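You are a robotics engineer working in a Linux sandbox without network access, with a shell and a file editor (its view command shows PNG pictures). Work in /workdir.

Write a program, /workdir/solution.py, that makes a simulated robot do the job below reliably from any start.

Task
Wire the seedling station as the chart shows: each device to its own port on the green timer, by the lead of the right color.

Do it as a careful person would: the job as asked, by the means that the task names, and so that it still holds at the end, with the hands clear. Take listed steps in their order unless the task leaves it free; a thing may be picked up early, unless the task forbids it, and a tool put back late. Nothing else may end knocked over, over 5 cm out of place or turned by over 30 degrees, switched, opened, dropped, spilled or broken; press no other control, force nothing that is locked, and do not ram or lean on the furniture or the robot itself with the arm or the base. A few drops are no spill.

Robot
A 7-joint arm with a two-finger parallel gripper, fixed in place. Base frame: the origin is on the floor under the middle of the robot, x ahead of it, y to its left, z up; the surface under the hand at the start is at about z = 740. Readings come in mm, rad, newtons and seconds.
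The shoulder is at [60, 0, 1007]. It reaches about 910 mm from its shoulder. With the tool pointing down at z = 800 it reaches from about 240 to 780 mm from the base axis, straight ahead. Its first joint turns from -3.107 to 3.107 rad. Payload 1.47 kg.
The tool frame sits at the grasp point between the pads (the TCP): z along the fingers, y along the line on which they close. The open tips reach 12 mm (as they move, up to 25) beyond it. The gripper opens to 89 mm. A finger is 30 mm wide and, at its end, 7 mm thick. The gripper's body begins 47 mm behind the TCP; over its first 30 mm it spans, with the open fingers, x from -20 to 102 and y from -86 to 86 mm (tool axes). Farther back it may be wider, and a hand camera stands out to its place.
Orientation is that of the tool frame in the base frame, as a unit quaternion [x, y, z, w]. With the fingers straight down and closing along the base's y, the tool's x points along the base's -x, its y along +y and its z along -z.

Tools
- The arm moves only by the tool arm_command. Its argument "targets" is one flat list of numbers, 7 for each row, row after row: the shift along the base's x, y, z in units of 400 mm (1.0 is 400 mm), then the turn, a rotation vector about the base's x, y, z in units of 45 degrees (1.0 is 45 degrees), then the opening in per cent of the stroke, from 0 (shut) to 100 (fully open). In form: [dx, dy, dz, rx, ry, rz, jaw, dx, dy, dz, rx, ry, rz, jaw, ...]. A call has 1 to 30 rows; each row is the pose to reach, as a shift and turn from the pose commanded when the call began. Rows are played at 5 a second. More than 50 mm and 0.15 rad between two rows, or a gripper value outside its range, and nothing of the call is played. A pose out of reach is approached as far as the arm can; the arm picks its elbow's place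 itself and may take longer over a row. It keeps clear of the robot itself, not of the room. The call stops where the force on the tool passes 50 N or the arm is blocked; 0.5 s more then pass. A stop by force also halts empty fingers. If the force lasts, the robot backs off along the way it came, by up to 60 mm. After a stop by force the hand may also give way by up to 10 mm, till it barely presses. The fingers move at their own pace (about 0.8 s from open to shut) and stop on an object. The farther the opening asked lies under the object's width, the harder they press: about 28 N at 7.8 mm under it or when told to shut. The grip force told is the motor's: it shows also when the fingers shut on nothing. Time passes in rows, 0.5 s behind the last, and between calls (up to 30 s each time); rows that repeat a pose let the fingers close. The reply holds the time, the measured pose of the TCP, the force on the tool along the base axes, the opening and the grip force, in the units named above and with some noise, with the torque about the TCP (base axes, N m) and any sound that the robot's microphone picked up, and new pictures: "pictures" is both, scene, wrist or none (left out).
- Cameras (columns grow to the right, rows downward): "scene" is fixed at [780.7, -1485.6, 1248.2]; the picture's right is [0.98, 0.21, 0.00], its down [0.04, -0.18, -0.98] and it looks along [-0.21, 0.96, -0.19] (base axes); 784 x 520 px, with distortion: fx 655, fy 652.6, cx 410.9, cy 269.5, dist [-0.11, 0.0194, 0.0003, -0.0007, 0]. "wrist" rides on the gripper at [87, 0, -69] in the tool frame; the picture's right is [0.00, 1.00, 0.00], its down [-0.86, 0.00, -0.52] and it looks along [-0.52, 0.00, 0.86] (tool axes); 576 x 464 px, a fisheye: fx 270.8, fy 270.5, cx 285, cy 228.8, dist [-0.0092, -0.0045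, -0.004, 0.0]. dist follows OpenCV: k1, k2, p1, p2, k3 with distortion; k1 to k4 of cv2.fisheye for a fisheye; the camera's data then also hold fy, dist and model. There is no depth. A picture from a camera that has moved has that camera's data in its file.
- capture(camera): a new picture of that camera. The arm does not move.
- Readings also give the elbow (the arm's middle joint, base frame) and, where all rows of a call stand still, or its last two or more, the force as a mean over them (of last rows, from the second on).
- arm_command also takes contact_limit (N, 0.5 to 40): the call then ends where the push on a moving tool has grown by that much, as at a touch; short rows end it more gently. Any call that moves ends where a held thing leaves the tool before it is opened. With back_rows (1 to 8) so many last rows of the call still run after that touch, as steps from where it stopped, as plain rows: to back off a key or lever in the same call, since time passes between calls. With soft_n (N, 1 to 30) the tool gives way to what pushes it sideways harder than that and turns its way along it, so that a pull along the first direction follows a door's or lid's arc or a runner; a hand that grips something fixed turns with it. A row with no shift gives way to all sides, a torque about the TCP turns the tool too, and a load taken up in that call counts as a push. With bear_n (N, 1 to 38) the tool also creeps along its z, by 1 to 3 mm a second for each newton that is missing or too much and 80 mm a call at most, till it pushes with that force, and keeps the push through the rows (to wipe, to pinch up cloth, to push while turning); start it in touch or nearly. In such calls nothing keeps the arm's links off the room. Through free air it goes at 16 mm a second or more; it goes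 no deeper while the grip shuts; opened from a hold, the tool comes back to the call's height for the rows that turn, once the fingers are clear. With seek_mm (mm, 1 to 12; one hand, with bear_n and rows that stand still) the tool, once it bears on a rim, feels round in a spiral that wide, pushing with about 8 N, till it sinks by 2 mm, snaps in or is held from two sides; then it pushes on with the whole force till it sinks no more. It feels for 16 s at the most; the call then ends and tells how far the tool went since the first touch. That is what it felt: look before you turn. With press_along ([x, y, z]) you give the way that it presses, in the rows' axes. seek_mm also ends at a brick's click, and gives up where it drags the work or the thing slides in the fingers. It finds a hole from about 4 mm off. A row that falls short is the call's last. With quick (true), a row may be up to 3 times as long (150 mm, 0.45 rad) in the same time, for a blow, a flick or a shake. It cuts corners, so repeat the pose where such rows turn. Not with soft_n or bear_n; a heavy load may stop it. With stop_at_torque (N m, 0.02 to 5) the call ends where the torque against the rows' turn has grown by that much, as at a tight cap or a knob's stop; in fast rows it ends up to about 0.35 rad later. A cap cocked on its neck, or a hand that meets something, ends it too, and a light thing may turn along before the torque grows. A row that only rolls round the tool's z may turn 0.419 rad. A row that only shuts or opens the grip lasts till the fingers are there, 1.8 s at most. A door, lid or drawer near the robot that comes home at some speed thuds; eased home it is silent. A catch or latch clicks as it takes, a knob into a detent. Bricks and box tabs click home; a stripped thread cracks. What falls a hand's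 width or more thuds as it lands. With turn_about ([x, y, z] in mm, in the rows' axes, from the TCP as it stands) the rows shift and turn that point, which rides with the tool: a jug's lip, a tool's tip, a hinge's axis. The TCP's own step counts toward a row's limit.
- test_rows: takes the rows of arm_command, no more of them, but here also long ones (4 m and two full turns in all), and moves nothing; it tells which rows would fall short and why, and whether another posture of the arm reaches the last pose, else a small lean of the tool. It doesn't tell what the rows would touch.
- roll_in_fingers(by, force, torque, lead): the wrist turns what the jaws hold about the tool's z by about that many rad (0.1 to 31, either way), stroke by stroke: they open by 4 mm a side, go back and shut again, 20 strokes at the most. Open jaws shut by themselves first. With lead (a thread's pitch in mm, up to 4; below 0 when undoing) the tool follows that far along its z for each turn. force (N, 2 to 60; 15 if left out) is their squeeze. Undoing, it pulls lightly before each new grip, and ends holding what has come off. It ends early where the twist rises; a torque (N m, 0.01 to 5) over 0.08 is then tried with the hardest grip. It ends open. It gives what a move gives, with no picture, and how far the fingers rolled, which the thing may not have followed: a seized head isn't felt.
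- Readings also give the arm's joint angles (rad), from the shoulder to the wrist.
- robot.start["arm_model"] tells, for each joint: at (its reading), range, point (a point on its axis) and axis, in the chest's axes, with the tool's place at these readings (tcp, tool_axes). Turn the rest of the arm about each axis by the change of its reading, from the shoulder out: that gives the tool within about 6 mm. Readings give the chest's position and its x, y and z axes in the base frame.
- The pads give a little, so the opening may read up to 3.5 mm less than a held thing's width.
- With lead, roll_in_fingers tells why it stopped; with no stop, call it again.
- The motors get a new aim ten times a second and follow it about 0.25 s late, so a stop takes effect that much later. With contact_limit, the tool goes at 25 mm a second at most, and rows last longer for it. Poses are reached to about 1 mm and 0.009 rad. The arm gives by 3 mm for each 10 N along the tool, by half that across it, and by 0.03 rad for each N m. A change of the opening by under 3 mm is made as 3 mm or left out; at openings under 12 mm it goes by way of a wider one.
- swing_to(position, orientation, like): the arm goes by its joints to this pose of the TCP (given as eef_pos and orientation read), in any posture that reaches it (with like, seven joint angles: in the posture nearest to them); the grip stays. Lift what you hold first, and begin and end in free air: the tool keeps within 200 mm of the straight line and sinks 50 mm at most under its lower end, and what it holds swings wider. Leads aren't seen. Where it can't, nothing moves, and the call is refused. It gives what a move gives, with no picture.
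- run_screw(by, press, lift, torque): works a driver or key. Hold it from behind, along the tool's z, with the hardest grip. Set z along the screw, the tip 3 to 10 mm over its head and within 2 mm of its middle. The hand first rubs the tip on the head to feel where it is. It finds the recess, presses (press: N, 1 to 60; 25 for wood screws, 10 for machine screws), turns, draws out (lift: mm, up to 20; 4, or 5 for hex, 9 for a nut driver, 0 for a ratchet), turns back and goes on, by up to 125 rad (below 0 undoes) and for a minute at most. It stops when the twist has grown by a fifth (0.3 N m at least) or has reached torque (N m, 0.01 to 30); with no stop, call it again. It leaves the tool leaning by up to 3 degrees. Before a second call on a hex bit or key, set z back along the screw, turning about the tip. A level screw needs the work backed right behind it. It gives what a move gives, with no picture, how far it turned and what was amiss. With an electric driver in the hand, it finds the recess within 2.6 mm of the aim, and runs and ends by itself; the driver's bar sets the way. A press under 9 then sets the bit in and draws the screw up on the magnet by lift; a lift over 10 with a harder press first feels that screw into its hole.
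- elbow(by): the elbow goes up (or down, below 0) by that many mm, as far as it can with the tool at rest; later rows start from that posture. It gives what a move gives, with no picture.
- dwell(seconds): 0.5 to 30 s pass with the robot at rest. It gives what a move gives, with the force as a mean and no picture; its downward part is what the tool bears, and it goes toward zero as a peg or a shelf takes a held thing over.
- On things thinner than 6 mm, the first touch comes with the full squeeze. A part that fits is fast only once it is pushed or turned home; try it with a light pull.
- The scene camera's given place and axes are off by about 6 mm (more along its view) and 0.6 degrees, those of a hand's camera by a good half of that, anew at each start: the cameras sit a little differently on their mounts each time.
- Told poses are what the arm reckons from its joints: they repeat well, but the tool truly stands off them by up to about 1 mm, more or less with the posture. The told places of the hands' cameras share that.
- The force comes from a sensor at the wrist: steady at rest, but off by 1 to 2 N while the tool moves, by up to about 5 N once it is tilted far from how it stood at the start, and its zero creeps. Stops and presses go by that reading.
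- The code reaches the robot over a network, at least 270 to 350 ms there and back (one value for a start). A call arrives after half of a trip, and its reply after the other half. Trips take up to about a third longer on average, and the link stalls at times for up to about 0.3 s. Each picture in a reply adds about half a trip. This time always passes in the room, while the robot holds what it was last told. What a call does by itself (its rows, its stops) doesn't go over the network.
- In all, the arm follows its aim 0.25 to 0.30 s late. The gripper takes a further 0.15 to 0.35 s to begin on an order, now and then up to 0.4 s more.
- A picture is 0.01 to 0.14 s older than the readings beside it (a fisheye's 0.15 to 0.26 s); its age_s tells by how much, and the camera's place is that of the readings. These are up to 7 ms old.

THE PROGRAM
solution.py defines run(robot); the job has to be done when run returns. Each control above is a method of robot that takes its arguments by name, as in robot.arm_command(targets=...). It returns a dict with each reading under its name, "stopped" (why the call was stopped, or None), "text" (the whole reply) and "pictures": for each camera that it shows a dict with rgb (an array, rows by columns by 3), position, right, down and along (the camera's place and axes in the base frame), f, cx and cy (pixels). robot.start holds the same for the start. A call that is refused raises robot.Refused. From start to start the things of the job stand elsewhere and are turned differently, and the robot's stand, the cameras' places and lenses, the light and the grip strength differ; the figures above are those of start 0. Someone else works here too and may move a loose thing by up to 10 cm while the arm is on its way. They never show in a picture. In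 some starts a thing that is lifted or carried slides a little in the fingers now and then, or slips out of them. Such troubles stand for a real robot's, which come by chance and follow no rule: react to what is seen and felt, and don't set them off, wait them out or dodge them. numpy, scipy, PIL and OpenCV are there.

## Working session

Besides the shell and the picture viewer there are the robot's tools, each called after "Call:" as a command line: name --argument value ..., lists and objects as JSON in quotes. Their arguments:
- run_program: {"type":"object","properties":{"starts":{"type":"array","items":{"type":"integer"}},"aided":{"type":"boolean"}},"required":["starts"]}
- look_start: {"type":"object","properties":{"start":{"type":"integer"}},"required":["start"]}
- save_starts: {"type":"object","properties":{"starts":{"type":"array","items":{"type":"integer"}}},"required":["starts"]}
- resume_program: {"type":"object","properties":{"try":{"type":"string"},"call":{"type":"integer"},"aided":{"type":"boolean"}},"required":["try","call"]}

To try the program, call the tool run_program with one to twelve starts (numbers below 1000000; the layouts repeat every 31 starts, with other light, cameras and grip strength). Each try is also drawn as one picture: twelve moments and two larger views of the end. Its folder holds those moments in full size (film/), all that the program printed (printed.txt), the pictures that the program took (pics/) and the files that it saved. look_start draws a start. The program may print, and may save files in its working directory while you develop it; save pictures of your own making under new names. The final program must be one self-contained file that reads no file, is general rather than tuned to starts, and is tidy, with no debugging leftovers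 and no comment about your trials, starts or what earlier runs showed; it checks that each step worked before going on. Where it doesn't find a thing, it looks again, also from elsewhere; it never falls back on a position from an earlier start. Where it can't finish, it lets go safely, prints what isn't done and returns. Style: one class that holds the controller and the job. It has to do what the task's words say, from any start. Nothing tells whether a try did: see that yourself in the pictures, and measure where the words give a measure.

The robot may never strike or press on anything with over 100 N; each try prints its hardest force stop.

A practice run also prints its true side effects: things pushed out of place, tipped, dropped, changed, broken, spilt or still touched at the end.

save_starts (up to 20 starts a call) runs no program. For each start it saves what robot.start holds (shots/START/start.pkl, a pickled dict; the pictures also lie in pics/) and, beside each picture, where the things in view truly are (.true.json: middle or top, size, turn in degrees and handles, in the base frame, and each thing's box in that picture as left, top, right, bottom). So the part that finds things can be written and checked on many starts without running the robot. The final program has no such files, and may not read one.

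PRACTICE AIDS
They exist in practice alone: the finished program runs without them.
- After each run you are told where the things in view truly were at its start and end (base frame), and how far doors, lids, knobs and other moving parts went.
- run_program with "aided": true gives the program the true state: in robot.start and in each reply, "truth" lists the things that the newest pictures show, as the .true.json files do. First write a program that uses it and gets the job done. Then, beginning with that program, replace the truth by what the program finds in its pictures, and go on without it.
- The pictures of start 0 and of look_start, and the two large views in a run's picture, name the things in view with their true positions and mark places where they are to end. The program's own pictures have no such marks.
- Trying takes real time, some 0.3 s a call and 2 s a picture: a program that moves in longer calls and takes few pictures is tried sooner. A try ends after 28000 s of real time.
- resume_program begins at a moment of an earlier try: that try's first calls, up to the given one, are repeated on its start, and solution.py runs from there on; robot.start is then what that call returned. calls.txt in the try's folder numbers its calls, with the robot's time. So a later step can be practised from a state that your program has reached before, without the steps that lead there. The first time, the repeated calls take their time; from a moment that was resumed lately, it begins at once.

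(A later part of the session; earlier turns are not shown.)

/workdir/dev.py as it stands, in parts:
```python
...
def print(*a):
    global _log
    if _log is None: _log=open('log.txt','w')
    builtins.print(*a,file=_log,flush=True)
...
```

View /workdir/v/a.jpg

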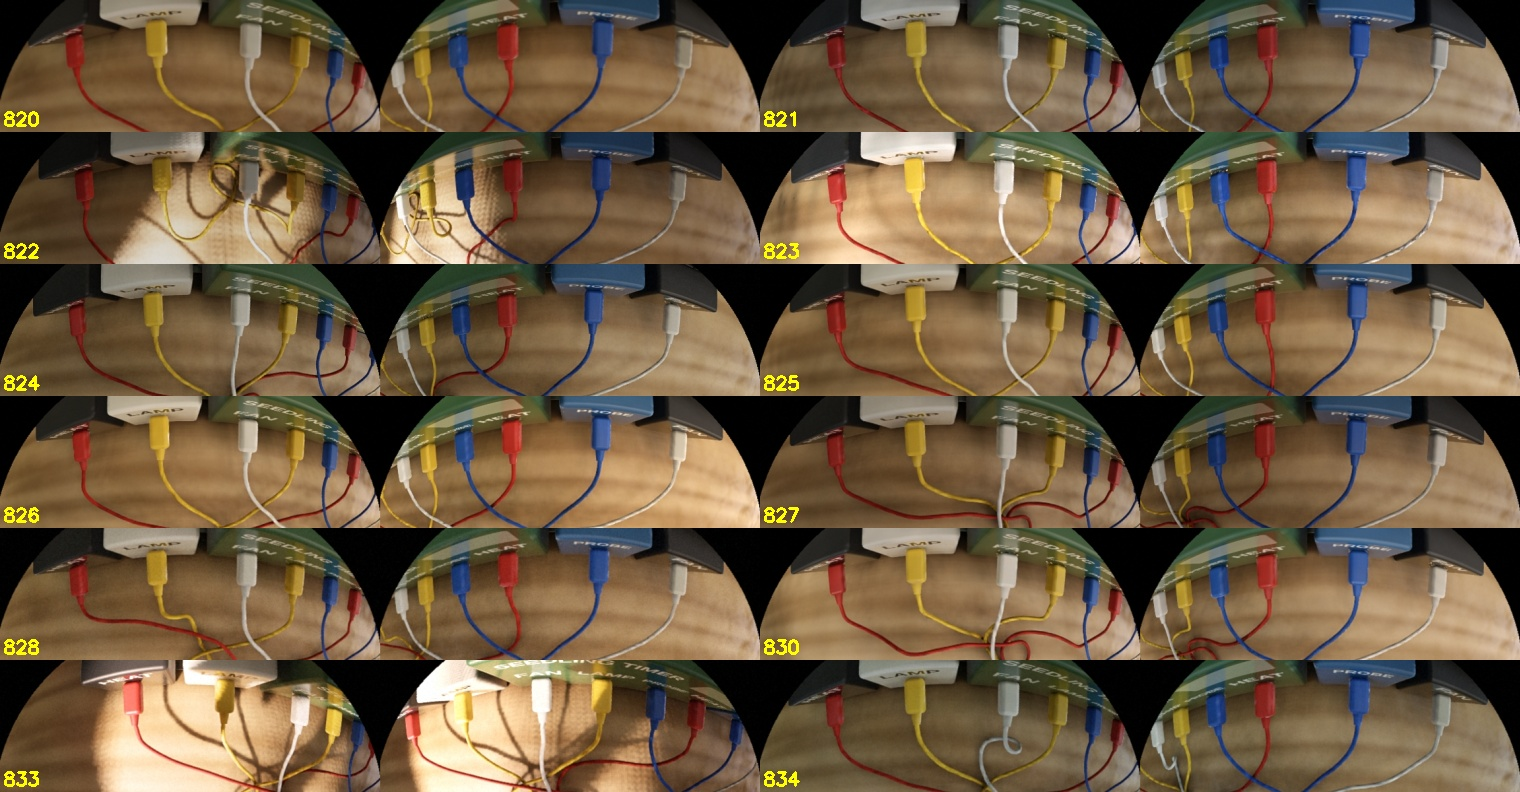

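View /workdir/v/b.jpg

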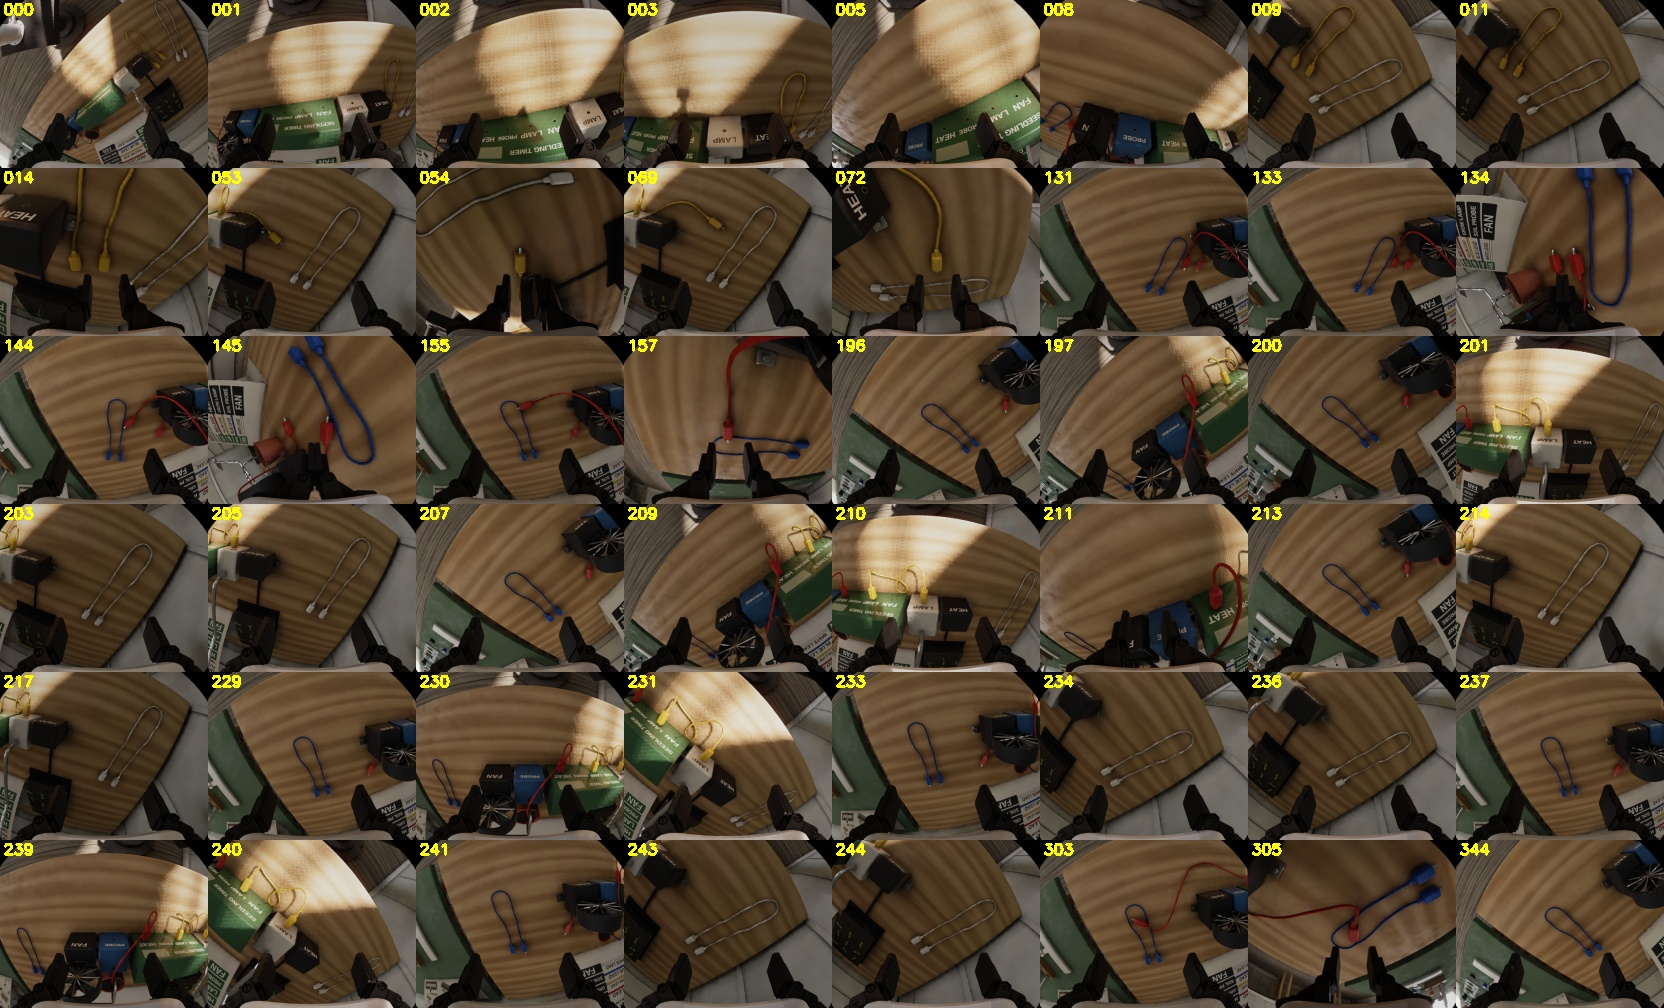

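```bash
cd /workdir; awk '{printf "%s:%.1f%s ", $1, $2-p, ($4=="arm_command"?"":substr($4,1,1)); p=$2}' runs/048_start822/calls.txt | fold -w 200; ls runs/048_start822/pics/*wrist.png | sed 's/.*\///; s/_.*//' | sort -n | tr '\n' ' '; cat > peek.py <<'EOF'
def run(robot):
    print(robot.start["text"])
EOF
cp peek.py solution.py
```

```text
1:2.4 2:1.8 3:7.0 4:2.8 5:7.1 6:3.7 7:4.4 8:2.1 9:7.5 10:6.6 11:2.1e 12:1.5 13:2.2 14:2.0 15:3.2 16:1.1 17:8.2 18:2.2 19:2.1 20:2.2 21:2.1 22:3.5 23:1.0 24:2.0 25:1.6 26:2.1 27:1.2 28:1.4 29:1.4 30:1.
4 31:1.4 32:1.5 33:1.4 34:1.4 35:1.6 36:1.6 37:9.0 38:2.2 39:2.1 40:6.0 41:2.2 42:2.2 43:1.8 44:1.8 45:2.3 46:2.3 47:1.7 48:1.6 49:10.2 50:4.6 51:2.0 52:7.4 53:3.9 54:2.1e 55:1.4 56:2.2 57:1.9 58:3.2 
59:1.0 60:2.6 61:4.0 62:3.9 63:3.9 64:1.1e 65:4.0 66:1.1e 67:1.8 68:1.1e 69:1.0 70:1.2e 71:1.9 72:1.6 73:2.1 74:1.2 75:1.5 76:1.4 77:1.4 78:1.4 79:1.4 80:1.4 81:1.5 82:1.4 83:1.4 84:1.4 85:1.8 86:1.7 
87:1.8 88:2.0 89:1.3 90:1.4 91:1.4 92:1.4 93:1.4 94:1.5 95:1.4 96:1.4 97:1.4 98:1.4 99:1.9 100:1.6 101:8.6 102:1.1e 103:2.8 104:2.2 105:1.9e 106:1.4 107:8.4 108:2.0e 109:1.6 110:1.8 111:1.0 112:3.8 11
3:9.4 114:4.8 115:2.2 116:8.4 117:2.6e 118:1.4 119:1.9 120:1.0 121:3.8 122:9.4 123:4.7 124:2.3 125:7.6 126:4.8 127:2.4 128:2.2 129:1.8 130:3.3 131:1.0 132:5.8 133:3.9 134:3.9 135:1.1e 136:3.9 137:1.1e
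 138:4.0 139:1.1e 140:3.5 141:1.1e 142:1.0 143:1.2e 144:2.0 145:1.6 146:2.0 147:1.3 148:1.4 149:1.4 150:1.4 151:1.4 152:1.5 153:1.4 154:1.4 155:1.5 156:1.7 157:1.6 158:8.8 159:1.1e 160:2.6 161:2.2 162
:3.3 163:1.9e 164:4.2 165:4.8 166:1.8e 167:2.4 168:1.8e 169:1.7 170:2.0e 171:5.1 172:3.1 173:3.8 174:4.2 175:4.7 176:2.1 177:5.7 178:1.7e 179:1.7 180:1.7e 181:6.9 182:6.6 183:1.5 184:2.4 185:2.4 186:1
.6 187:1.6 188:8.8 189:2.6 190:1.8 191:3.2 192:3.7 193:1.9e 194:4.0 195:5.8 196:2.3 197:5.8 198:1.8e 199:2.4 200:3.7 201:4.7 202:1.9e 203:5.2 204:2.3 205:4.8 206:1.4 207:2.4 208:6.3 209:3.2 210:1.3e 2
11:4.8 212:1.1e 213:8.1 214:1.1e 215:8.0 216:1.1e 217:7.2 218:1.1e 219:3.3 220:1.1e 221:3.4 222:1.1e 223:3.2 224:1.2e 225:2.7 226:1.1e 227:2.4 228:1.7e 229:2.4 230:6.6 231:6.8 232:6.7 233:1.1 234:1.0 
235:2.0 236:4.0 237:4.0 238:4.0 239:4.0 240:3.4 241:1.0 242:2.1 243:1.6 244:2.2 245:1.3 246:1.4 247:1.4 248:1.4 249:1.5 250:1.5 251:1.4 252:1.4 253:1.4 254:1.9 255:1.6 256:8.8 257:3.4 258:2.8 259:7.4 
260:4.3 261:1.8e 262:1.4 263:2.3 264:2.0 265:3.1 266:3.2 267:4.0 268:8.0 269:1.2e 270:7.9 271:1.1e 272:7.8 273:1.2e 274:7.8 275:1.3e 276:1.5 277:1.5e 278:1.1 279:1.7 280:1.6 281:2.2 282:1.2 283:1.4 28
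4:1.4 285:1.5 286:1.4 287:1.4 288:1.4 289:1.4 290:1.4 291:1.5 292:1.8 293:2.0 294:8.5 295:4.0 296:2.1 297:2.1 298:7.8 299:3.6 300:2.7e 301:1.4 302:2.8 303:1.0 304:2.0 305:1.9 306:2.6 307:1.1e 308:2.8 
309:1.8 310:1.9 311:10.5 312:1.1e 313:1.8 314:2.0 315:2.9 316:2.1 317:2.6 318:1.0 319:1.8 320:3.1 321:1.0 322:8.0 323:3.6 324:3.6 325:3.5 326:3.6 327:3.5 328:1.2 329:1.7 330:1.6 331:2.0 332:1.2 333:1.
4 334:1.4 335:1.5 336:1.4 337:1.4 338:1.5 339:1.6 340:1.6 341:8.5 342:3.0 343:3.0 344:7.4 345:4.3 346:1.6e 347:1.5 348:2.2 349:1.8 350:1.5e 351:3.2 352:1.1 353:2.5 354:4.1 355:4.1 356:4.1 357:1.1e 358
:4.1 359:1.2e 360:1.4 361:1.1e 362:1.0 363:1.2e 364:1.9 365:1.7 366:1.9 367:1.2 368:1.5 369:1.4 370:1.4 371:1.4 372:1.4 373:1.4 374:1.7 375:1.6 376:8.8 377:3.1 378:2.0 379:2.0e 380:1.4 381:6.0 382:3.3
e 383:1.5 384:1.8 385:3.8 386:3.3 387:1.1e 388:31.9 389:2.3 390:4.9 391:2.6 392:2.3 393:1.8 394:3.3 395:1.0 396:9.6 397:3.0 398:3.0 399:3.0 400:3.0 401:3.4 402:1.1 403:1.9 404:1.7 405:1.9 406:1.3 407:
1.4 408:1.4 409:1.4 410:1.4 411:1.5 412:1.4 413:1.4 414:1.4 415:1.6 416:1.6 417:8.8 418:2.6 419:2.0 420:3.2 421:2.1 422:2.3 423:2.0 424:3.2 425:1.1e 426:1.1 427:1.1e 428:7.6 429:6.4 430:6.4 431:6.3 43
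2:6.4 433:2.8 434:1.2e 435:1.0 436:1.1e 437:2.0 438:1.6 439:2.3 440:1.2 441:1.5 442:1.4 443:1.4 444:1.4 445:1.4 446:1.5 447:1.4 448:1.6 449:1.4 450:8.7 451:3.7 452:3.8s 453:4.2 454:1.8 455:2.6 456:1.8
 000 001 002 003 005 008 009 011 014 053 054 069 072 131 133 134 144 145 155 157 196 197 200 201 203 205 207 209 210 211 213 214 217 229 230 231 233 234 236 237 239 240 241 243 244 303 305 344 345 347 363 364 393 395 430 432 433 442 443 473 474 509 510 
```

Call:
resume_program --try "runs/048_start822" --call 232 --aided true

```text
start 822: the program ran to its end; ended at 663 s after 0 calls; force stops 1, the hardest at 50 N; side effects: red lead b is still touched; red lead is still touched; picture: runs/049_start822/film.png
truly, at the start (base frame, mm): red lead middle [611.0, 234.0, 820.0]; red plug middle [687.0, 269.0, 748.0], turned -72.0 degrees; red plug middle [702.0, 224.0, 748.0], turned -72.0 degrees; yellow lead middle [164.0, 568.0, 743.0]; yellow plug middle [207.0, 671.0, 748.0], turned -28.0 degrees; yellow plug middle [249.0, 648.0, 748.0], turned -28.0 degrees; blue lead middle [726.0, 178.0, 743.0]; blue plug middle [834.0, 214.0, 748.0], turned -84.0 degrees; blue plug middle [839.0, 166.0, 748.0], turned -84.0 degrees; white lead middle [60.0, 697.0, 742.0]; white plug middle [174.0, 800.0, 748.0], turned -57.0 degrees; white plug middle [200.0, 760.0, 748.0], turned -57.0 degrees
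truly, at the end (base frame, mm): red lead middle [685.0, -22.0, 784.0]; red plug middle [743.0, 75.0, 750.0], turned 99.0 degrees; red plug middle [595.0, 7.0, 840.0], turned -44.0 degrees; yellow lead middle [301.0, 395.0, 758.0]; yellow plug middle [273.0, 467.0, 780.0], turned -44.0 degrees; yellow plug middle [366.0, 374.0, 781.0], turned -45.0 degrees; blue lead middle [752.0, 99.0, 743.0]; blue plug middle [818.0, 193.0, 748.0], turned -45.0 degrees; blue plug middle [842.0, 164.0, 748.0], turned -50.0 degrees; white lead middle [60.0, 697.0, 742.0]
t: 663.1
eef_pos: [587.2, 0.3, 860.4]
orientation: [-0.381, 0.915, 0.052, 0.123]
force: [0.2, 0.6, -0.5]
torque: [-0.1, 0.04, -0.01]
opening: 16.4
finger_force: 28.3
joint angles: [0.175, 0.232, -0.234, 2.14, 0.429, 0.639, 1.976]
elbow: [176.9, 8.2, 1279.9]
joints allow a turn about the tool's z of: [1.396, -5.236]
chest position: [-0.1, 0.0, 1007.1]
chest axes: [[1.0, 0.0, 0.0], [0.0, 1.0, 0.0], [0.0, 0.0, 1.0]]
stops so far: 1, the hardest at 50 N
```

```bash
cd /workdir; cp solution_v14.py solution.py; cat runs/049*/printed.txt | cut -c1-300
```

```text
t: 663.1
eef_pos: [587.2, 0.3, 860.4]
orientation: [-0.381, 0.915, 0.052, 0.123]
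force: [0.2, 0.6, -0.5]
torque: [-0.1, 0.04, -0.01]
opening: 16.4
finger_force: 28.3
joint angles: [0.175, 0.232, -0.234, 2.14, 0.429, 0.639, 1.976]
elbow: [176.9, 8.2, 1279.9]
joints allow a turn about the tool's z of: [1.396, -5.236]
chest position: [-0.1, 0.0, 1007.1]
chest axes: [[1.0, 0.0, 0.0], [0.0, 1.0, 0.0], [0.0, 0.0, 1.0]]
stops so far: 1, the hardest at 50 N
```

```bash
cd /workdir; cp peek.py solution.py
```

```text
(no output)
```

Call:
resume_program --try "runs/048_start822" --call 101 --aided true

```text
start 822: the program ran to its end; ended at 254 s after 0 calls; force stops 0; side effects: none; picture: runs/050_start822/film.png
truly, at the start (base frame, mm): red lead middle [611.0, 234.0, 820.0]; red plug middle [687.0, 269.0, 748.0], turned -72.0 degrees; red plug middle [702.0, 224.0, 748.0], turned -72.0 degrees; yellow lead middle [164.0, 568.0, 743.0]; yellow plug middle [207.0, 671.0, 748.0], turned -28.0 degrees; yellow plug middle [249.0, 648.0, 748.0], turned -28.0 degrees; blue lead middle [726.0, 178.0, 743.0]; blue plug middle [834.0, 214.0, 748.0], turned -84.0 degrees; blue plug middle [839.0, 166.0, 748.0], turned -84.0 degrees; white lead middle [60.0, 697.0, 742.0]; white plug middle [174.0, 800.0, 748.0], turned -57.0 degrees; white plug middle [200.0, 760.0, 748.0], turned -57.0 degrees
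truly, at the end (base frame, mm): red lead middle [611.0, 234.0, 820.0]; red plug middle [687.0, 269.0, 748.0], turned -72.0 degrees; red plug middle [702.0, 224.0, 748.0], turned -72.0 degrees; yellow lead middle [301.0, 395.0, 758.0]; yellow plug middle [273.0, 467.0, 780.0], turned -44.0 degrees; yellow plug middle [366.0, 374.0, 781.0], turned -45.0 degrees; blue lead middle [726.0, 178.0, 743.0]; blue plug middle [834.0, 214.0, 748.0], turned -84.0 degrees; blue plug middle [839.0, 166.0, 748.0], turned -84.0 degrees; white lead middle [60.0, 697.0, 742.0]; white plug middle [174.0, 800.0, 748.0], turned -57.0 degrees; white plug middle [200.0, 760.0, 748.0], turned -57.0 degrees; wiring chart middle [710.0, 565.0, 873.0], turned -44.0 degrees
t: 254.0
eef_pos: [357.6, 339.3, 997.5]
orientation: [-0.524, 0.852, 0.002, 0.002]
force: [-0.4, 0.3, -0.1]
torque: [-0.05, -0.05, 0.0]
opening: 26.9
finger_force: 0.1
joint angles: [1.276, -0.093, -0.412, 2.047, -0.037, 1.173, 2.918]
elbow: [85.9, 14.2, 1302.9]
joints allow a turn about the tool's z of: [0.175, -5.934]
chest position: [-0.1, 0.0, 1007.1]
chest axes: [[1.0, 0.0, 0.0], [0.0, 1.0, 0.0], [0.0, 0.0, 1.0]]
```

Call:
resume_program --try "runs/048_start822" --call 208 --aided true

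```text
start 822: the program ran to its end; ended at 582 s after 0 calls; force stops 0; side effects: red lead b is still touched; red lead is still touched; picture: runs/051_start822/film.png
truly, at the start (base frame, mm): red lead middle [611.0, 234.0, 820.0]; red plug middle [687.0, 269.0, 748.0], turned -72.0 degrees; red plug middle [702.0, 224.0, 748.0], turned -72.0 degrees; yellow lead middle [164.0, 568.0, 743.0]; yellow plug middle [207.0, 671.0, 748.0], turned -28.0 degrees; yellow plug middle [249.0, 648.0, 748.0], turned -28.0 degrees; blue lead middle [726.0, 178.0, 743.0]; blue plug middle [834.0, 214.0, 748.0], turned -84.0 degrees; blue plug middle [839.0, 166.0, 748.0], turned -84.0 degrees; white lead middle [60.0, 697.0, 742.0]; white plug middle [174.0, 800.0, 748.0], turned -57.0 degrees; white plug middle [200.0, 760.0, 748.0], turned -57.0 degrees
truly, at the end (base frame, mm): red lead middle [523.0, 289.0, 794.0]; red plug middle [686.0, 273.0, 751.0], turned -78.0 degrees; red plug middle [439.0, 301.0, 780.0], turned -46.0 degrees; yellow lead middle [301.0, 395.0, 758.0]; yellow plug middle [273.0, 467.0, 780.0], turned -44.0 degrees; yellow plug middle [366.0, 374.0, 781.0], turned -45.0 degrees; blue lead middle [752.0, 99.0, 743.0]; blue plug middle [818.0, 193.0, 748.0], turned -45.0 degrees; blue plug middle [842.0, 164.0, 748.0], turned -50.0 degrees; white lead middle [60.0, 697.0, 742.0]; wiring chart middle [710.0, 565.0, 873.0], turned -44.0 degrees
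t: 582.4
eef_pos: [432.4, 294.2, 798.9]
orientation: [-0.379, 0.916, 0.052, 0.123]
force: [1.3, -1.9, 0.1]
mean force: [1.21, -1.53, 0.24]
torque: [-0.12, -0.01, -0.08]
opening: 16.0
finger_force: 27.5
joint angles: [1.67, 0.365, -0.937, 2.396, 0.885, 0.374, 2.353]
elbow: [88.9, 137.1, 1270.1]
joints allow a turn about the tool's z of: [0.873, -6.283]
chest position: [-0.1, -0.1, 1007.1]
chest axes: [[1.0, 0.0, 0.0], [0.0, 1.0, 0.0001], [0.0, -0.0001, 1.0]]
```

```bash
cd /workdir; cp solution_v14.py solution.py; cat runs/05[01]*/printed.txt | cut -c1-300
```

```text
t: 254.0
eef_pos: [357.6, 339.3, 997.5]
orientation: [-0.524, 0.852, 0.002, 0.002]
force: [-0.4, 0.3, -0.1]
torque: [-0.05, -0.05, 0.0]
opening: 26.9
finger_force: 0.1
joint angles: [1.276, -0.093, -0.412, 2.047, -0.037, 1.173, 2.918]
elbow: [85.9, 14.2, 1302.9]
joints allow a turn about the tool's z of: [0.175, -5.934]
chest position: [-0.1, 0.0, 1007.1]
chest axes: [[1.0, 0.0, 0.0], [0.0, 1.0, 0.0], [0.0, 0.0, 1.0]]
t: 582.4
eef_pos: [432.4, 294.2, 798.9]
orientation: [-0.379, 0.916, 0.052, 0.123]
force: [1.3, -1.9, 0.1]
mean force: [1.21, -1.53, 0.24]
torque: [-0.12, -0.01, -0.08]
opening: 16.0
finger_force: 27.5
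joint angles: [1.67, 0.365, -0.937, 2.396, 0.885, 0.374, 2.353]
elbow: [88.9, 137.1, 1270.1]
joints allow a turn about the tool's z of: [0.873, -6.283]
chest position: [-0.1, -0.1, 1007.1]
chest axes: [[1.0, 0.0, 0.0], [0.0, 1.0, 0.0001], [0.0, -0.0001, 1.0]]
```

```bash
cd /workdir; cp peek.py solution.py
```

```text
(no output)
```

Call:
resume_program --try "runs/048_start822" --call 209 --aided true

```text
start 822: the program ran to its end; ended at 586 s after 0 calls; force stops 0; side effects: red lead b is still touched; red lead is still touched; picture: runs/052_start822/film.png
truly, at the start (base frame, mm): red lead middle [611.0, 234.0, 820.0]; red plug middle [687.0, 269.0, 748.0], turned -72.0 degrees; red plug middle [702.0, 224.0, 748.0], turned -72.0 degrees; yellow lead middle [164.0, 568.0, 743.0]; yellow plug middle [207.0, 671.0, 748.0], turned -28.0 degrees; yellow plug middle [249.0, 648.0, 748.0], turned -28.0 degrees; blue lead middle [726.0, 178.0, 743.0]; blue plug middle [834.0, 214.0, 748.0], turned -84.0 degrees; blue plug middle [839.0, 166.0, 748.0], turned -84.0 degrees; white lead middle [60.0, 697.0, 742.0]; white plug middle [174.0, 800.0, 748.0], turned -57.0 degrees; white plug middle [200.0, 760.0, 748.0], turned -57.0 degrees
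truly, at the end (base frame, mm): red lead middle [517.0, 285.0, 791.0]; red plug middle [686.0, 272.0, 751.0], turned -78.0 degrees; red plug middle [422.0, 286.0, 779.0], turned -45.0 degrees; yellow lead middle [301.0, 395.0, 758.0]; yellow plug middle [273.0, 467.0, 780.0], turned -44.0 degrees; yellow plug middle [366.0, 374.0, 781.0], turned -45.0 degrees; blue lead middle [752.0, 99.0, 743.0]; blue plug middle [818.0, 193.0, 748.0], turned -45.0 degrees; blue plug middle [842.0, 164.0, 748.0], turned -50.0 degrees; white lead middle [60.0, 697.0, 742.0]; wiring chart middle [710.0, 565.0, 873.0], turned -44.0 degrees
t: 585.6
eef_pos: [414.6, 278.2, 798.8]
orientation: [-0.381, 0.915, 0.053, 0.123]
force: [0.1, 0.6, -0.2]
torque: [-0.1, 0.03, -0.01]
opening: 16.0
finger_force: 28.3
joint angles: [1.735, 0.286, -0.988, 2.487, 0.845, 0.321, 2.367]
elbow: [84.9, 116.2, 1279.9]
joints allow a turn about the tool's z of: [0.873, -5.934]
chest position: [-0.1, 0.0, 1007.1]
chest axes: [[1.0, 0.0, 0.0], [0.0, 1.0, 0.0], [0.0, 0.0, 1.0]]
heard: pop
```

```bash
cd /workdir; cp solution_v14.py solution.py; cat runs/052*/printed.txt | cut -c1-400; grep -h -A7 ">> unplug" runs/04[0-7]*/log.txt runs/03[3-9]*/log.txt runs/029*/log.txt 2>/dev/null | grep -B1 "<< unplug" | cut -c1-260 | head -20;  grep -h -B1 "<< unplug" runs/*/log.txt | grep arm_ | cut -c1-220 | head -20
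```

```text
t: 585.6
eef_pos: [414.6, 278.2, 798.8]
orientation: [-0.381, 0.915, 0.053, 0.123]
force: [0.1, 0.6, -0.2]
torque: [-0.1, 0.03, -0.01]
opening: 16.0
finger_force: 28.3
joint angles: [1.735, 0.286, -0.988, 2.487, 0.845, 0.321, 2.367]
elbow: [84.9, 116.2, 1279.9]
joints allow a turn about the tool's z of: [0.873, -5.934]
chest position: [-0.1, 0.0, 1007.1]
chest axes: [[1.0, 0.0, 0.0], [0.0, 1.0, 0.0], [0.0, 0.0, 1.0]]
heard: pop
  #12 arm_ t=1049.6 at=[-44.8, -77.5, 39.2, 0.0, 15.2, 0.0] F=[0.2, -0.1, 0.5] w=16.0 q137=-0.3,-0.1,2.3  heard: pop
<< unplug True
--
  #64 arm_ t=1178.2 at=[-48.6, -78.5, 39.7, 0.0, 15.2, -0.2] F=[0.1, -0.1, 0.4] w=16.0 q137=0.3,0.3,2.8  heard: pop
<< unplug True
--
  #108 arm_ t=1274.6 at=[-48.9, -25.6, 40.1, 0.1, 15.0, -2.0] F=[0.4, -0.1, 0.4] w=16.0 q137=1.0,-0.3,-3.0  heard: pop
<< unplug True
--
  #213 arm_ t=1538.4 at=[-48.4, 27.4, 39.6, -0.0, 15.0, -0.0] F=[0.1, 0.1, 0.4] w=16.0 q137=1.3,-0.4,-2.8  heard: pop
<< unplug True
--
  #366 arm_ t=1902.2 at=[-50.3, -78.3, 39.4, -0.2, 15.0, -0.1] F=[0.3, -0.0, 0.7] w=16.0 q137=0.3,0.3,2.8  heard: pop
<< unplug True
--
  #427 arm_ t=1057.7 at=[-48.0, 235.8, 39.3, 0.0, 14.8, 0.1] F=[1.2, 0.5, 0.2] w=15.9 q137=0.5,0.7,-2.0  heard: pop
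<< unplug True
--
  #475 arm_ t=1168.2 at=[-48.2, 77.3, 40.5, 0.2, 14.9, -0.1] F=[1.5, 0.8, 0.4] w=15.9 q137=0.6,0.2,-2.8  heard: pop
<< unplug True
  #4 arm_ t=499.6 at=[-45.1, -157.6, 39.9, 0.2, 15.0, -12.0] F=[-0.1, 0.1, 0.0] w=15.9 q137=-0.4,0.8,-2.8  heard: pop
  #4 arm_ t=570.9 at=[-45.4, -78.7, 40.0, 0.1, 14.9, -5.9] F=[1.0, -1.7, 0.9] w=16.0 q137=0.7,-0.0,-3.0  heard: pop
  #233 arm_ t=615.8 at=[-45.4, -156.9, 39.9, 0.0, 14.8, -11.9] F=[-0.1, 0.2, 0.2] w=15.9 q137=-0.9,1.3,-2.5  heard: pop
  #396 arm_ t=1096.4 at=[-44.3, -157.5, 40.4, -0.3, 15.1, 0.1] F=[-0.4, 0.3, -0.1] w=15.9 q137=0.7,-0.3,2.3  heard: pop
  #204 arm_ t=587.7 at=[-46.1, -78.4, 38.6, -0.1, 15.2, -6.1] F=[-0.1, 0.1, 0.8] w=16.0 q137=0.8,-0.1,-3.0  heard: pop
  #825 arm_ t=2342.4 at=[-44.3, -78.1, 39.8, 0.2, 14.8, -0.1] F=[-0.4, 0.1, 1.9] w=16.4 q137=0.5,0.1,2.9  heard: pop
  #1249 arm_ t=3867.9 at=[-45.1, -78.5, 39.6, -0.2, 15.0, -5.9] F=[-0.3, 0.3, 1.7] w=16.4 q137=-0.7,1.4,-2.3  heard: pop
  #269 arm_ t=733.1 at=[-45.1, -157.3, 40.4, -0.1, 15.2, -11.7] F=[-0.6, -0.6, -0.3] w=16.1 q137=-0.9,1.3,-2.5  heard: pop
  #482 arm_ t=1396.2 at=[-45.7, -157.7, 40.2, 0.1, 14.8, 0.1] F=[-0.3, -0.3, -0.5] w=16.3 q137=0.3,0.1,2.5  heard: pop
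  #173 arm_ t=506.7 at=[-74.6, -55.3, 234.3, -19.3, -0.1, 0.2] F=[0.3, -0.7, -0.3] w=29.7 q137=1.4,-0.6,-2.8  
  #384 arm_ t=1087.4 at=[-45.5, -78.2, 39.2, 0.0, 15.2, -5.7] F=[1.4, -1.0, -0.1] w=15.9 q137=0.2,0.4,-2.9  heard: pop
  #208 arm_ t=629.7 at=[-45.1, -78.0, 40.0, 0.0, 15.0, -0.0] F=[0.3, -0.1, 0.1] w=15.9 q137=1.8,-1.0,2.4  heard: pop | stops so far: 1, the hardest at 83 N
  #200 arm_ t=594.8 at=[-82.7, -78.0, 232.3, 7.3, 0.2, 0.2] F=[-0.1, 0.0, 0.6] w=29.6 q137=0.4,0.2,2.8  
  #221 arm_ t=665.3 at=[-44.5, -78.2, 40.2, -0.1, 14.8, 0.1] F=[-0.4, 0.1, 0.9] w=16.0 q137=1.8,-1.0,2.4  heard: pop
  #388 arm_ t=1127.1 at=[-45.6, -78.3, 39.8, -0.3, 15.1, 1.9] F=[1.1, 0.2, 0.8] w=16.0 q137=0.6,0.1,3.0  heard: pop
  #213 arm_ t=642.9 at=[-45.4, -79.3, 39.5, -0.1, 14.9, -0.4] F=[0.1, -1.2, 0.0] w=15.9 q137=0.5,0.2,3.0  heard: pop
  #166 arm_ t=479.8 at=[-45.2, -79.1, 40.1, 0.3, 15.3, -0.0] F=[0.6, -3.0, 0.2] w=16.1 q137=0.4,0.3,3.0  heard: pop
  #172 arm_ t=506.5 at=[-45.5, -78.6, 39.5, 0.1, 15.0, 0.1] F=[-0.4, -1.2, -0.2] w=16.1 q137=0.4,0.3,3.0  heard: pop
  #170 arm_ t=490.8 at=[-45.9, -77.9, 40.1, -0.2, 15.2, 0.3] F=[0.1, -0.2, 0.3] w=16.0 q137=0.4,0.2,3.0  heard: pop
  #233 arm_ t=718.2 at=[-44.8, -78.7, 40.5, 0.2, 15.2, -0.3] F=[0.0, -0.8, 0.1] w=16.3 q137=0.4,0.3,3.0  heard: pop
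```

```bash
cd /workdir; cp peek.py solution.py
```

```text
(no output)
```

Call:
resume_program --try "runs/048_start822" --call 212 --aided true

```text
start 822: the program ran to its end; ended at 593 s after 0 calls; force stops 0; side effects: red lead b is still touched; red lead is still touched; picture: runs/053_start822/film.png
truly, at the start (base frame, mm): red lead middle [611.0, 234.0, 820.0]; red plug middle [687.0, 269.0, 748.0], turned -72.0 degrees; red plug middle [702.0, 224.0, 748.0], turned -72.0 degrees; yellow lead middle [164.0, 568.0, 743.0]; yellow plug middle [207.0, 671.0, 748.0], turned -28.0 degrees; yellow plug middle [249.0, 648.0, 748.0], turned -28.0 degrees; blue lead middle [726.0, 178.0, 743.0]; blue plug middle [834.0, 214.0, 748.0], turned -84.0 degrees; blue plug middle [839.0, 166.0, 748.0], turned -84.0 degrees; white lead middle [60.0, 697.0, 742.0]; white plug middle [174.0, 800.0, 748.0], turned -57.0 degrees; white plug middle [200.0, 760.0, 748.0], turned -57.0 degrees
truly, at the end (base frame, mm): red lead middle [511.0, 280.0, 833.0]; red plug middle [686.0, 271.0, 750.0], turned -78.0 degrees; red plug middle [404.0, 267.0, 875.0], turned -45.0 degrees; yellow lead middle [301.0, 395.0, 758.0]; yellow plug middle [273.0, 467.0, 780.0], turned -44.0 degrees; yellow plug middle [366.0, 374.0, 781.0], turned -45.0 degrees; blue lead middle [752.0, 99.0, 743.0]; blue plug middle [818.0, 193.0, 748.0], turned -45.0 degrees; blue plug middle [842.0, 164.0, 748.0], turned -50.0 degrees; white lead middle [60.0, 697.0, 742.0]; white plug middle [174.0, 800.0, 748.0], turned -57.0 degrees; wiring chart middle [710.0, 565.0, 873.0], turned -44.0 degrees
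t: 592.8
eef_pos: [396.2, 260.0, 894.8]
orientation: [-0.381, 0.915, 0.052, 0.123]
force: [0.1, 0.4, -0.4]
torque: [-0.07, 0.02, -0.01]
opening: 16.0
finger_force: 28.3
joint angles: [1.059, -0.22, -0.422, 2.571, -0.098, 0.51, 3.067]
elbow: [69.9, -24.8, 1302.9]
out of reach, approached as far as the arm can: row 1
chest position: [-0.1, 0.0, 1007.1]
chest axes: [[1.0, 0.0, 0.0], [0.0, 1.0, 0.0], [0.0, 0.0, 1.0]]
```

Call:
resume_program --try "runs/048_start822" --call 220 --aided true

```text
start 822: the program ran to its end; ended at 624 s after 0 calls; force stops 0; side effects: red lead b is still touched; red lead is still touched; picture: runs/054_start822/film.png
truly, at the start (base frame, mm): red lead middle [611.0, 234.0, 820.0]; red plug middle [687.0, 269.0, 748.0], turned -72.0 degrees; red plug middle [702.0, 224.0, 748.0], turned -72.0 degrees; yellow lead middle [164.0, 568.0, 743.0]; yellow plug middle [207.0, 671.0, 748.0], turned -28.0 degrees; yellow plug middle [249.0, 648.0, 748.0], turned -28.0 degrees; blue lead middle [726.0, 178.0, 743.0]; blue plug middle [834.0, 214.0, 748.0], turned -84.0 degrees; blue plug middle [839.0, 166.0, 748.0], turned -84.0 degrees; white lead middle [60.0, 697.0, 742.0]; white plug middle [174.0, 800.0, 748.0], turned -57.0 degrees; white plug middle [200.0, 760.0, 748.0], turned -57.0 degrees
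truly, at the end (base frame, mm): red lead middle [657.0, 186.0, 1175.0]; red plug middle [658.0, 202.0, 909.0], turned 85.0 degrees; red plug middle [642.0, 196.0, 1348.0], turned -45.0 degrees; yellow lead middle [301.0, 395.0, 758.0]; yellow plug middle [273.0, 467.0, 780.0], turned -44.0 degrees; yellow plug middle [366.0, 374.0, 781.0], turned -45.0 degrees; blue lead middle [752.0, 99.0, 743.0]; blue plug middle [818.0, 193.0, 748.0], turned -45.0 degrees; blue plug middle [842.0, 164.0, 748.0], turned -50.0 degrees; white lead middle [60.0, 697.0, 742.0]; white plug middle [174.0, 800.0, 748.0], turned -57.0 degrees; white plug middle [200.0, 760.0, 748.0], turned -57.0 degrees
t: 623.8
eef_pos: [628.2, 182.5, 1358.8]
orientation: [-0.355, 0.853, 0.148, 0.352]
force: [0.2, 1.8, -0.9]
torque: [-0.18, 0.06, -0.12]
opening: 16.0
finger_force: 28.3
joint angles: [0.698, 0.216, -0.731, 0.991, 0.668, 1.379, 2.456]
elbow: [159.9, 38.2, 1284.9]
out of reach, approached as far as the arm can: row 1
chest position: [-0.1, 0.0, 1007.1]
chest axes: [[1.0, 0.0, 0.0], [0.0, 1.0, 0.0], [0.0, 0.0, 1.0]]
```

```bash
cd /workdir; cp solution_v14.py solution.py; cat runs/05[34]*/printed.txt | cut -c1-400
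```

```text
t: 592.8
eef_pos: [396.2, 260.0, 894.8]
orientation: [-0.381, 0.915, 0.052, 0.123]
force: [0.1, 0.4, -0.4]
torque: [-0.07, 0.02, -0.01]
opening: 16.0
finger_force: 28.3
joint angles: [1.059, -0.22, -0.422, 2.571, -0.098, 0.51, 3.067]
elbow: [69.9, -24.8, 1302.9]
out of reach, approached as far as the arm can: row 1
chest position: [-0.1, 0.0, 1007.1]
chest axes: [[1.0, 0.0, 0.0], [0.0, 1.0, 0.0], [0.0, 0.0, 1.0]]
t: 623.8
eef_pos: [628.2, 182.5, 1358.8]
orientation: [-0.355, 0.853, 0.148, 0.352]
force: [0.2, 1.8, -0.9]
torque: [-0.18, 0.06, -0.12]
opening: 16.0
finger_force: 28.3
joint angles: [0.698, 0.216, -0.731, 0.991, 0.668, 1.379, 2.456]
elbow: [159.9, 38.2, 1284.9]
out of reach, approached as far as the arm can: row 1
chest position: [-0.1, 0.0, 1007.1]
chest axes: [[1.0, 0.0, 0.0], [0.0, 1.0, 0.0], [0.0, 0.0, 1.0]]
```

```bash
cd /workdir; cp peek.py solution.py
```

```text
(no output)
```

Call:
resume_program --try "runs/048_start822" --call 229 --aided true

```text
start 822: the program ran to its end; ended at 643 s after 0 calls; force stops 0; side effects: red lead b is still touched; red lead is still touched; picture: runs/055_start822/film.png
truly, at the start (base frame, mm): red lead middle [611.0, 234.0, 820.0]; red plug middle [687.0, 269.0, 748.0], turned -72.0 degrees; red plug middle [702.0, 224.0, 748.0], turned -72.0 degrees; yellow lead middle [164.0, 568.0, 743.0]; yellow plug middle [207.0, 671.0, 748.0], turned -28.0 degrees; yellow plug middle [249.0, 648.0, 748.0], turned -28.0 degrees; blue lead middle [726.0, 178.0, 743.0]; blue plug middle [834.0, 214.0, 748.0], turned -84.0 degrees; blue plug middle [839.0, 166.0, 748.0], turned -84.0 degrees; white lead middle [60.0, 697.0, 742.0]; white plug middle [174.0, 800.0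, 748.0], turned -57.0 degrees; white plug middle [200.0, 760.0, 748.0], turned -57.0 degrees
truly, at the end (base frame, mm): red lead middle [749.0, 66.0, 1094.0]; red plug middle [764.0, 78.0, 828.0], turned 84.0 degrees; red plug middle [728.0, 79.0, 1266.0], turned -45.0 degrees; yellow lead middle [301.0, 395.0, 758.0]; yellow plug middle [273.0, 467.0, 780.0], turned -44.0 degrees; yellow plug middle [366.0, 374.0, 781.0], turned -45.0 degrees; blue lead middle [752.0, 99.0, 743.0]; blue plug middle [818.0, 193.0, 748.0], turned -45.0 degrees; blue plug middle [842.0, 164.0, 748.0], turned -50.0 degrees; white lead middle [60.0, 697.0, 742.0]
t: 642.9
eef_pos: [714.2, 65.9, 1277.2]
orientation: [-0.351, 0.855, 0.146, 0.353]
force: [0.0, 1.9, -1.2]
torque: [-0.18, 0.0, -0.15]
opening: 16.0
finger_force: 28.3
joint angles: [0.052, 0.367, -0.215, 0.97, 0.693, 1.319, 2.229]
elbow: [212.9, -2.8, 1261.9]
joints allow a turn about the tool's z of: [0.873, -5.411]
chest position: [-0.1, 0.0, 1007.1]
chest axes: [[1.0, 0.0, 0.0], [0.0, 1.0, 0.0], [0.0, 0.0, 1.0]]
```

```bash
cd /workdir; cp solution_v14.py solution.py; cat runs/055*/printed.txt | cut -c1-400
```

```text
t: 642.9
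eef_pos: [714.2, 65.9, 1277.2]
orientation: [-0.351, 0.855, 0.146, 0.353]
force: [0.0, 1.9, -1.2]
torque: [-0.18, 0.0, -0.15]
opening: 16.0
finger_force: 28.3
joint angles: [0.052, 0.367, -0.215, 0.97, 0.693, 1.319, 2.229]
elbow: [212.9, -2.8, 1261.9]
joints allow a turn about the tool's z of: [0.873, -5.411]
chest position: [-0.1, 0.0, 1007.1]
chest axes: [[1.0, 0.0, 0.0], [0.0, 1.0, 0.0], [0.0, 0.0, 1.0]]
```

```bash
cd /workdir; cp peek.py solution.py
```

```text
(no output)
```

Call:
resume_program --try "runs/048_start822" --call 231 --aided true

```text
start 822: the program ran to its end; ended at 656 s after 0 calls; force stops 0; side effects: red lead b is still touched; red lead is still touched; picture: runs/056_start822/film.png
truly, at the start (base frame, mm): red lead middle [611.0, 234.0, 820.0]; red plug middle [687.0, 269.0, 748.0], turned -72.0 degrees; red plug middle [702.0, 224.0, 748.0], turned -72.0 degrees; yellow lead middle [164.0, 568.0, 743.0]; yellow plug middle [207.0, 671.0, 748.0], turned -28.0 degrees; yellow plug middle [249.0, 648.0, 748.0], turned -28.0 degrees; blue lead middle [726.0, 178.0, 743.0]; blue plug middle [834.0, 214.0, 748.0], turned -84.0 degrees; blue plug middle [839.0, 166.0, 748.0], turned -84.0 degrees; white lead middle [60.0, 697.0, 742.0]; white plug middle [174.0, 800.0, 748.0], turned -57.0 degrees; white plug middle [200.0, 760.0, 748.0], turned -57.0 degrees
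truly, at the end (base frame, mm): red lead middle [712.0, -5.0, 871.0]; red plug middle [744.0, 68.0, 751.0], turned 101.0 degrees; red plug middle [641.0, 30.0, 982.0], turned -45.0 degrees; yellow lead middle [301.0, 395.0, 758.0]; yellow plug middle [273.0, 467.0, 780.0], turned -44.0 degrees; yellow plug middle [366.0, 374.0, 781.0], turned -45.0 degrees; blue lead middle [752.0, 99.0, 743.0]; blue plug middle [818.0, 193.0, 748.0], turned -45.0 degrees; blue plug middle [842.0, 164.0, 748.0], turned -50.0 degrees; white lead middle [60.0, 697.0, 742.0]; white plug middle [174.0, 800.0, 748.0], turned -57.0 degrees; white plug middle [200.0, 760.0, 748.0], turned -57.0 degrees
t: 656.3
eef_pos: [631.3, 20.3, 998.6]
orientation: [-0.375, 0.901, 0.084, 0.203]
force: [0.3, 1.1, -1.0]
torque: [-0.13, 0.03, -0.03]
opening: 16.0
finger_force: 28.3
joint angles: [0.143, 0.124, -0.22, 1.915, 0.478, 0.866, 2.011]
elbow: [147.9, 1.2, 1290.9]
joints allow a turn about the tool's z of: [1.047, -5.061]
chest position: [-0.1, 0.0, 1007.1]
chest axes: [[1.0, 0.0, 0.0], [0.0, 1.0, 0.0], [0.0, 0.0, 1.0]]
```

```bash
cd /workdir; cp solution_v14.py solution.py; cat runs/056*/printed.txt | cut -c1-400
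```

```text
t: 656.3
eef_pos: [631.3, 20.3, 998.6]
orientation: [-0.375, 0.901, 0.084, 0.203]
force: [0.3, 1.1, -1.0]
torque: [-0.13, 0.03, -0.03]
opening: 16.0
finger_force: 28.3
joint angles: [0.143, 0.124, -0.22, 1.915, 0.478, 0.866, 2.011]
elbow: [147.9, 1.2, 1290.9]
joints allow a turn about the tool's z of: [1.047, -5.061]
chest position: [-0.1, 0.0, 1007.1]
chest axes: [[1.0, 0.0, 0.0], [0.0, 1.0, 0.0], [0.0, 0.0, 1.0]]
```

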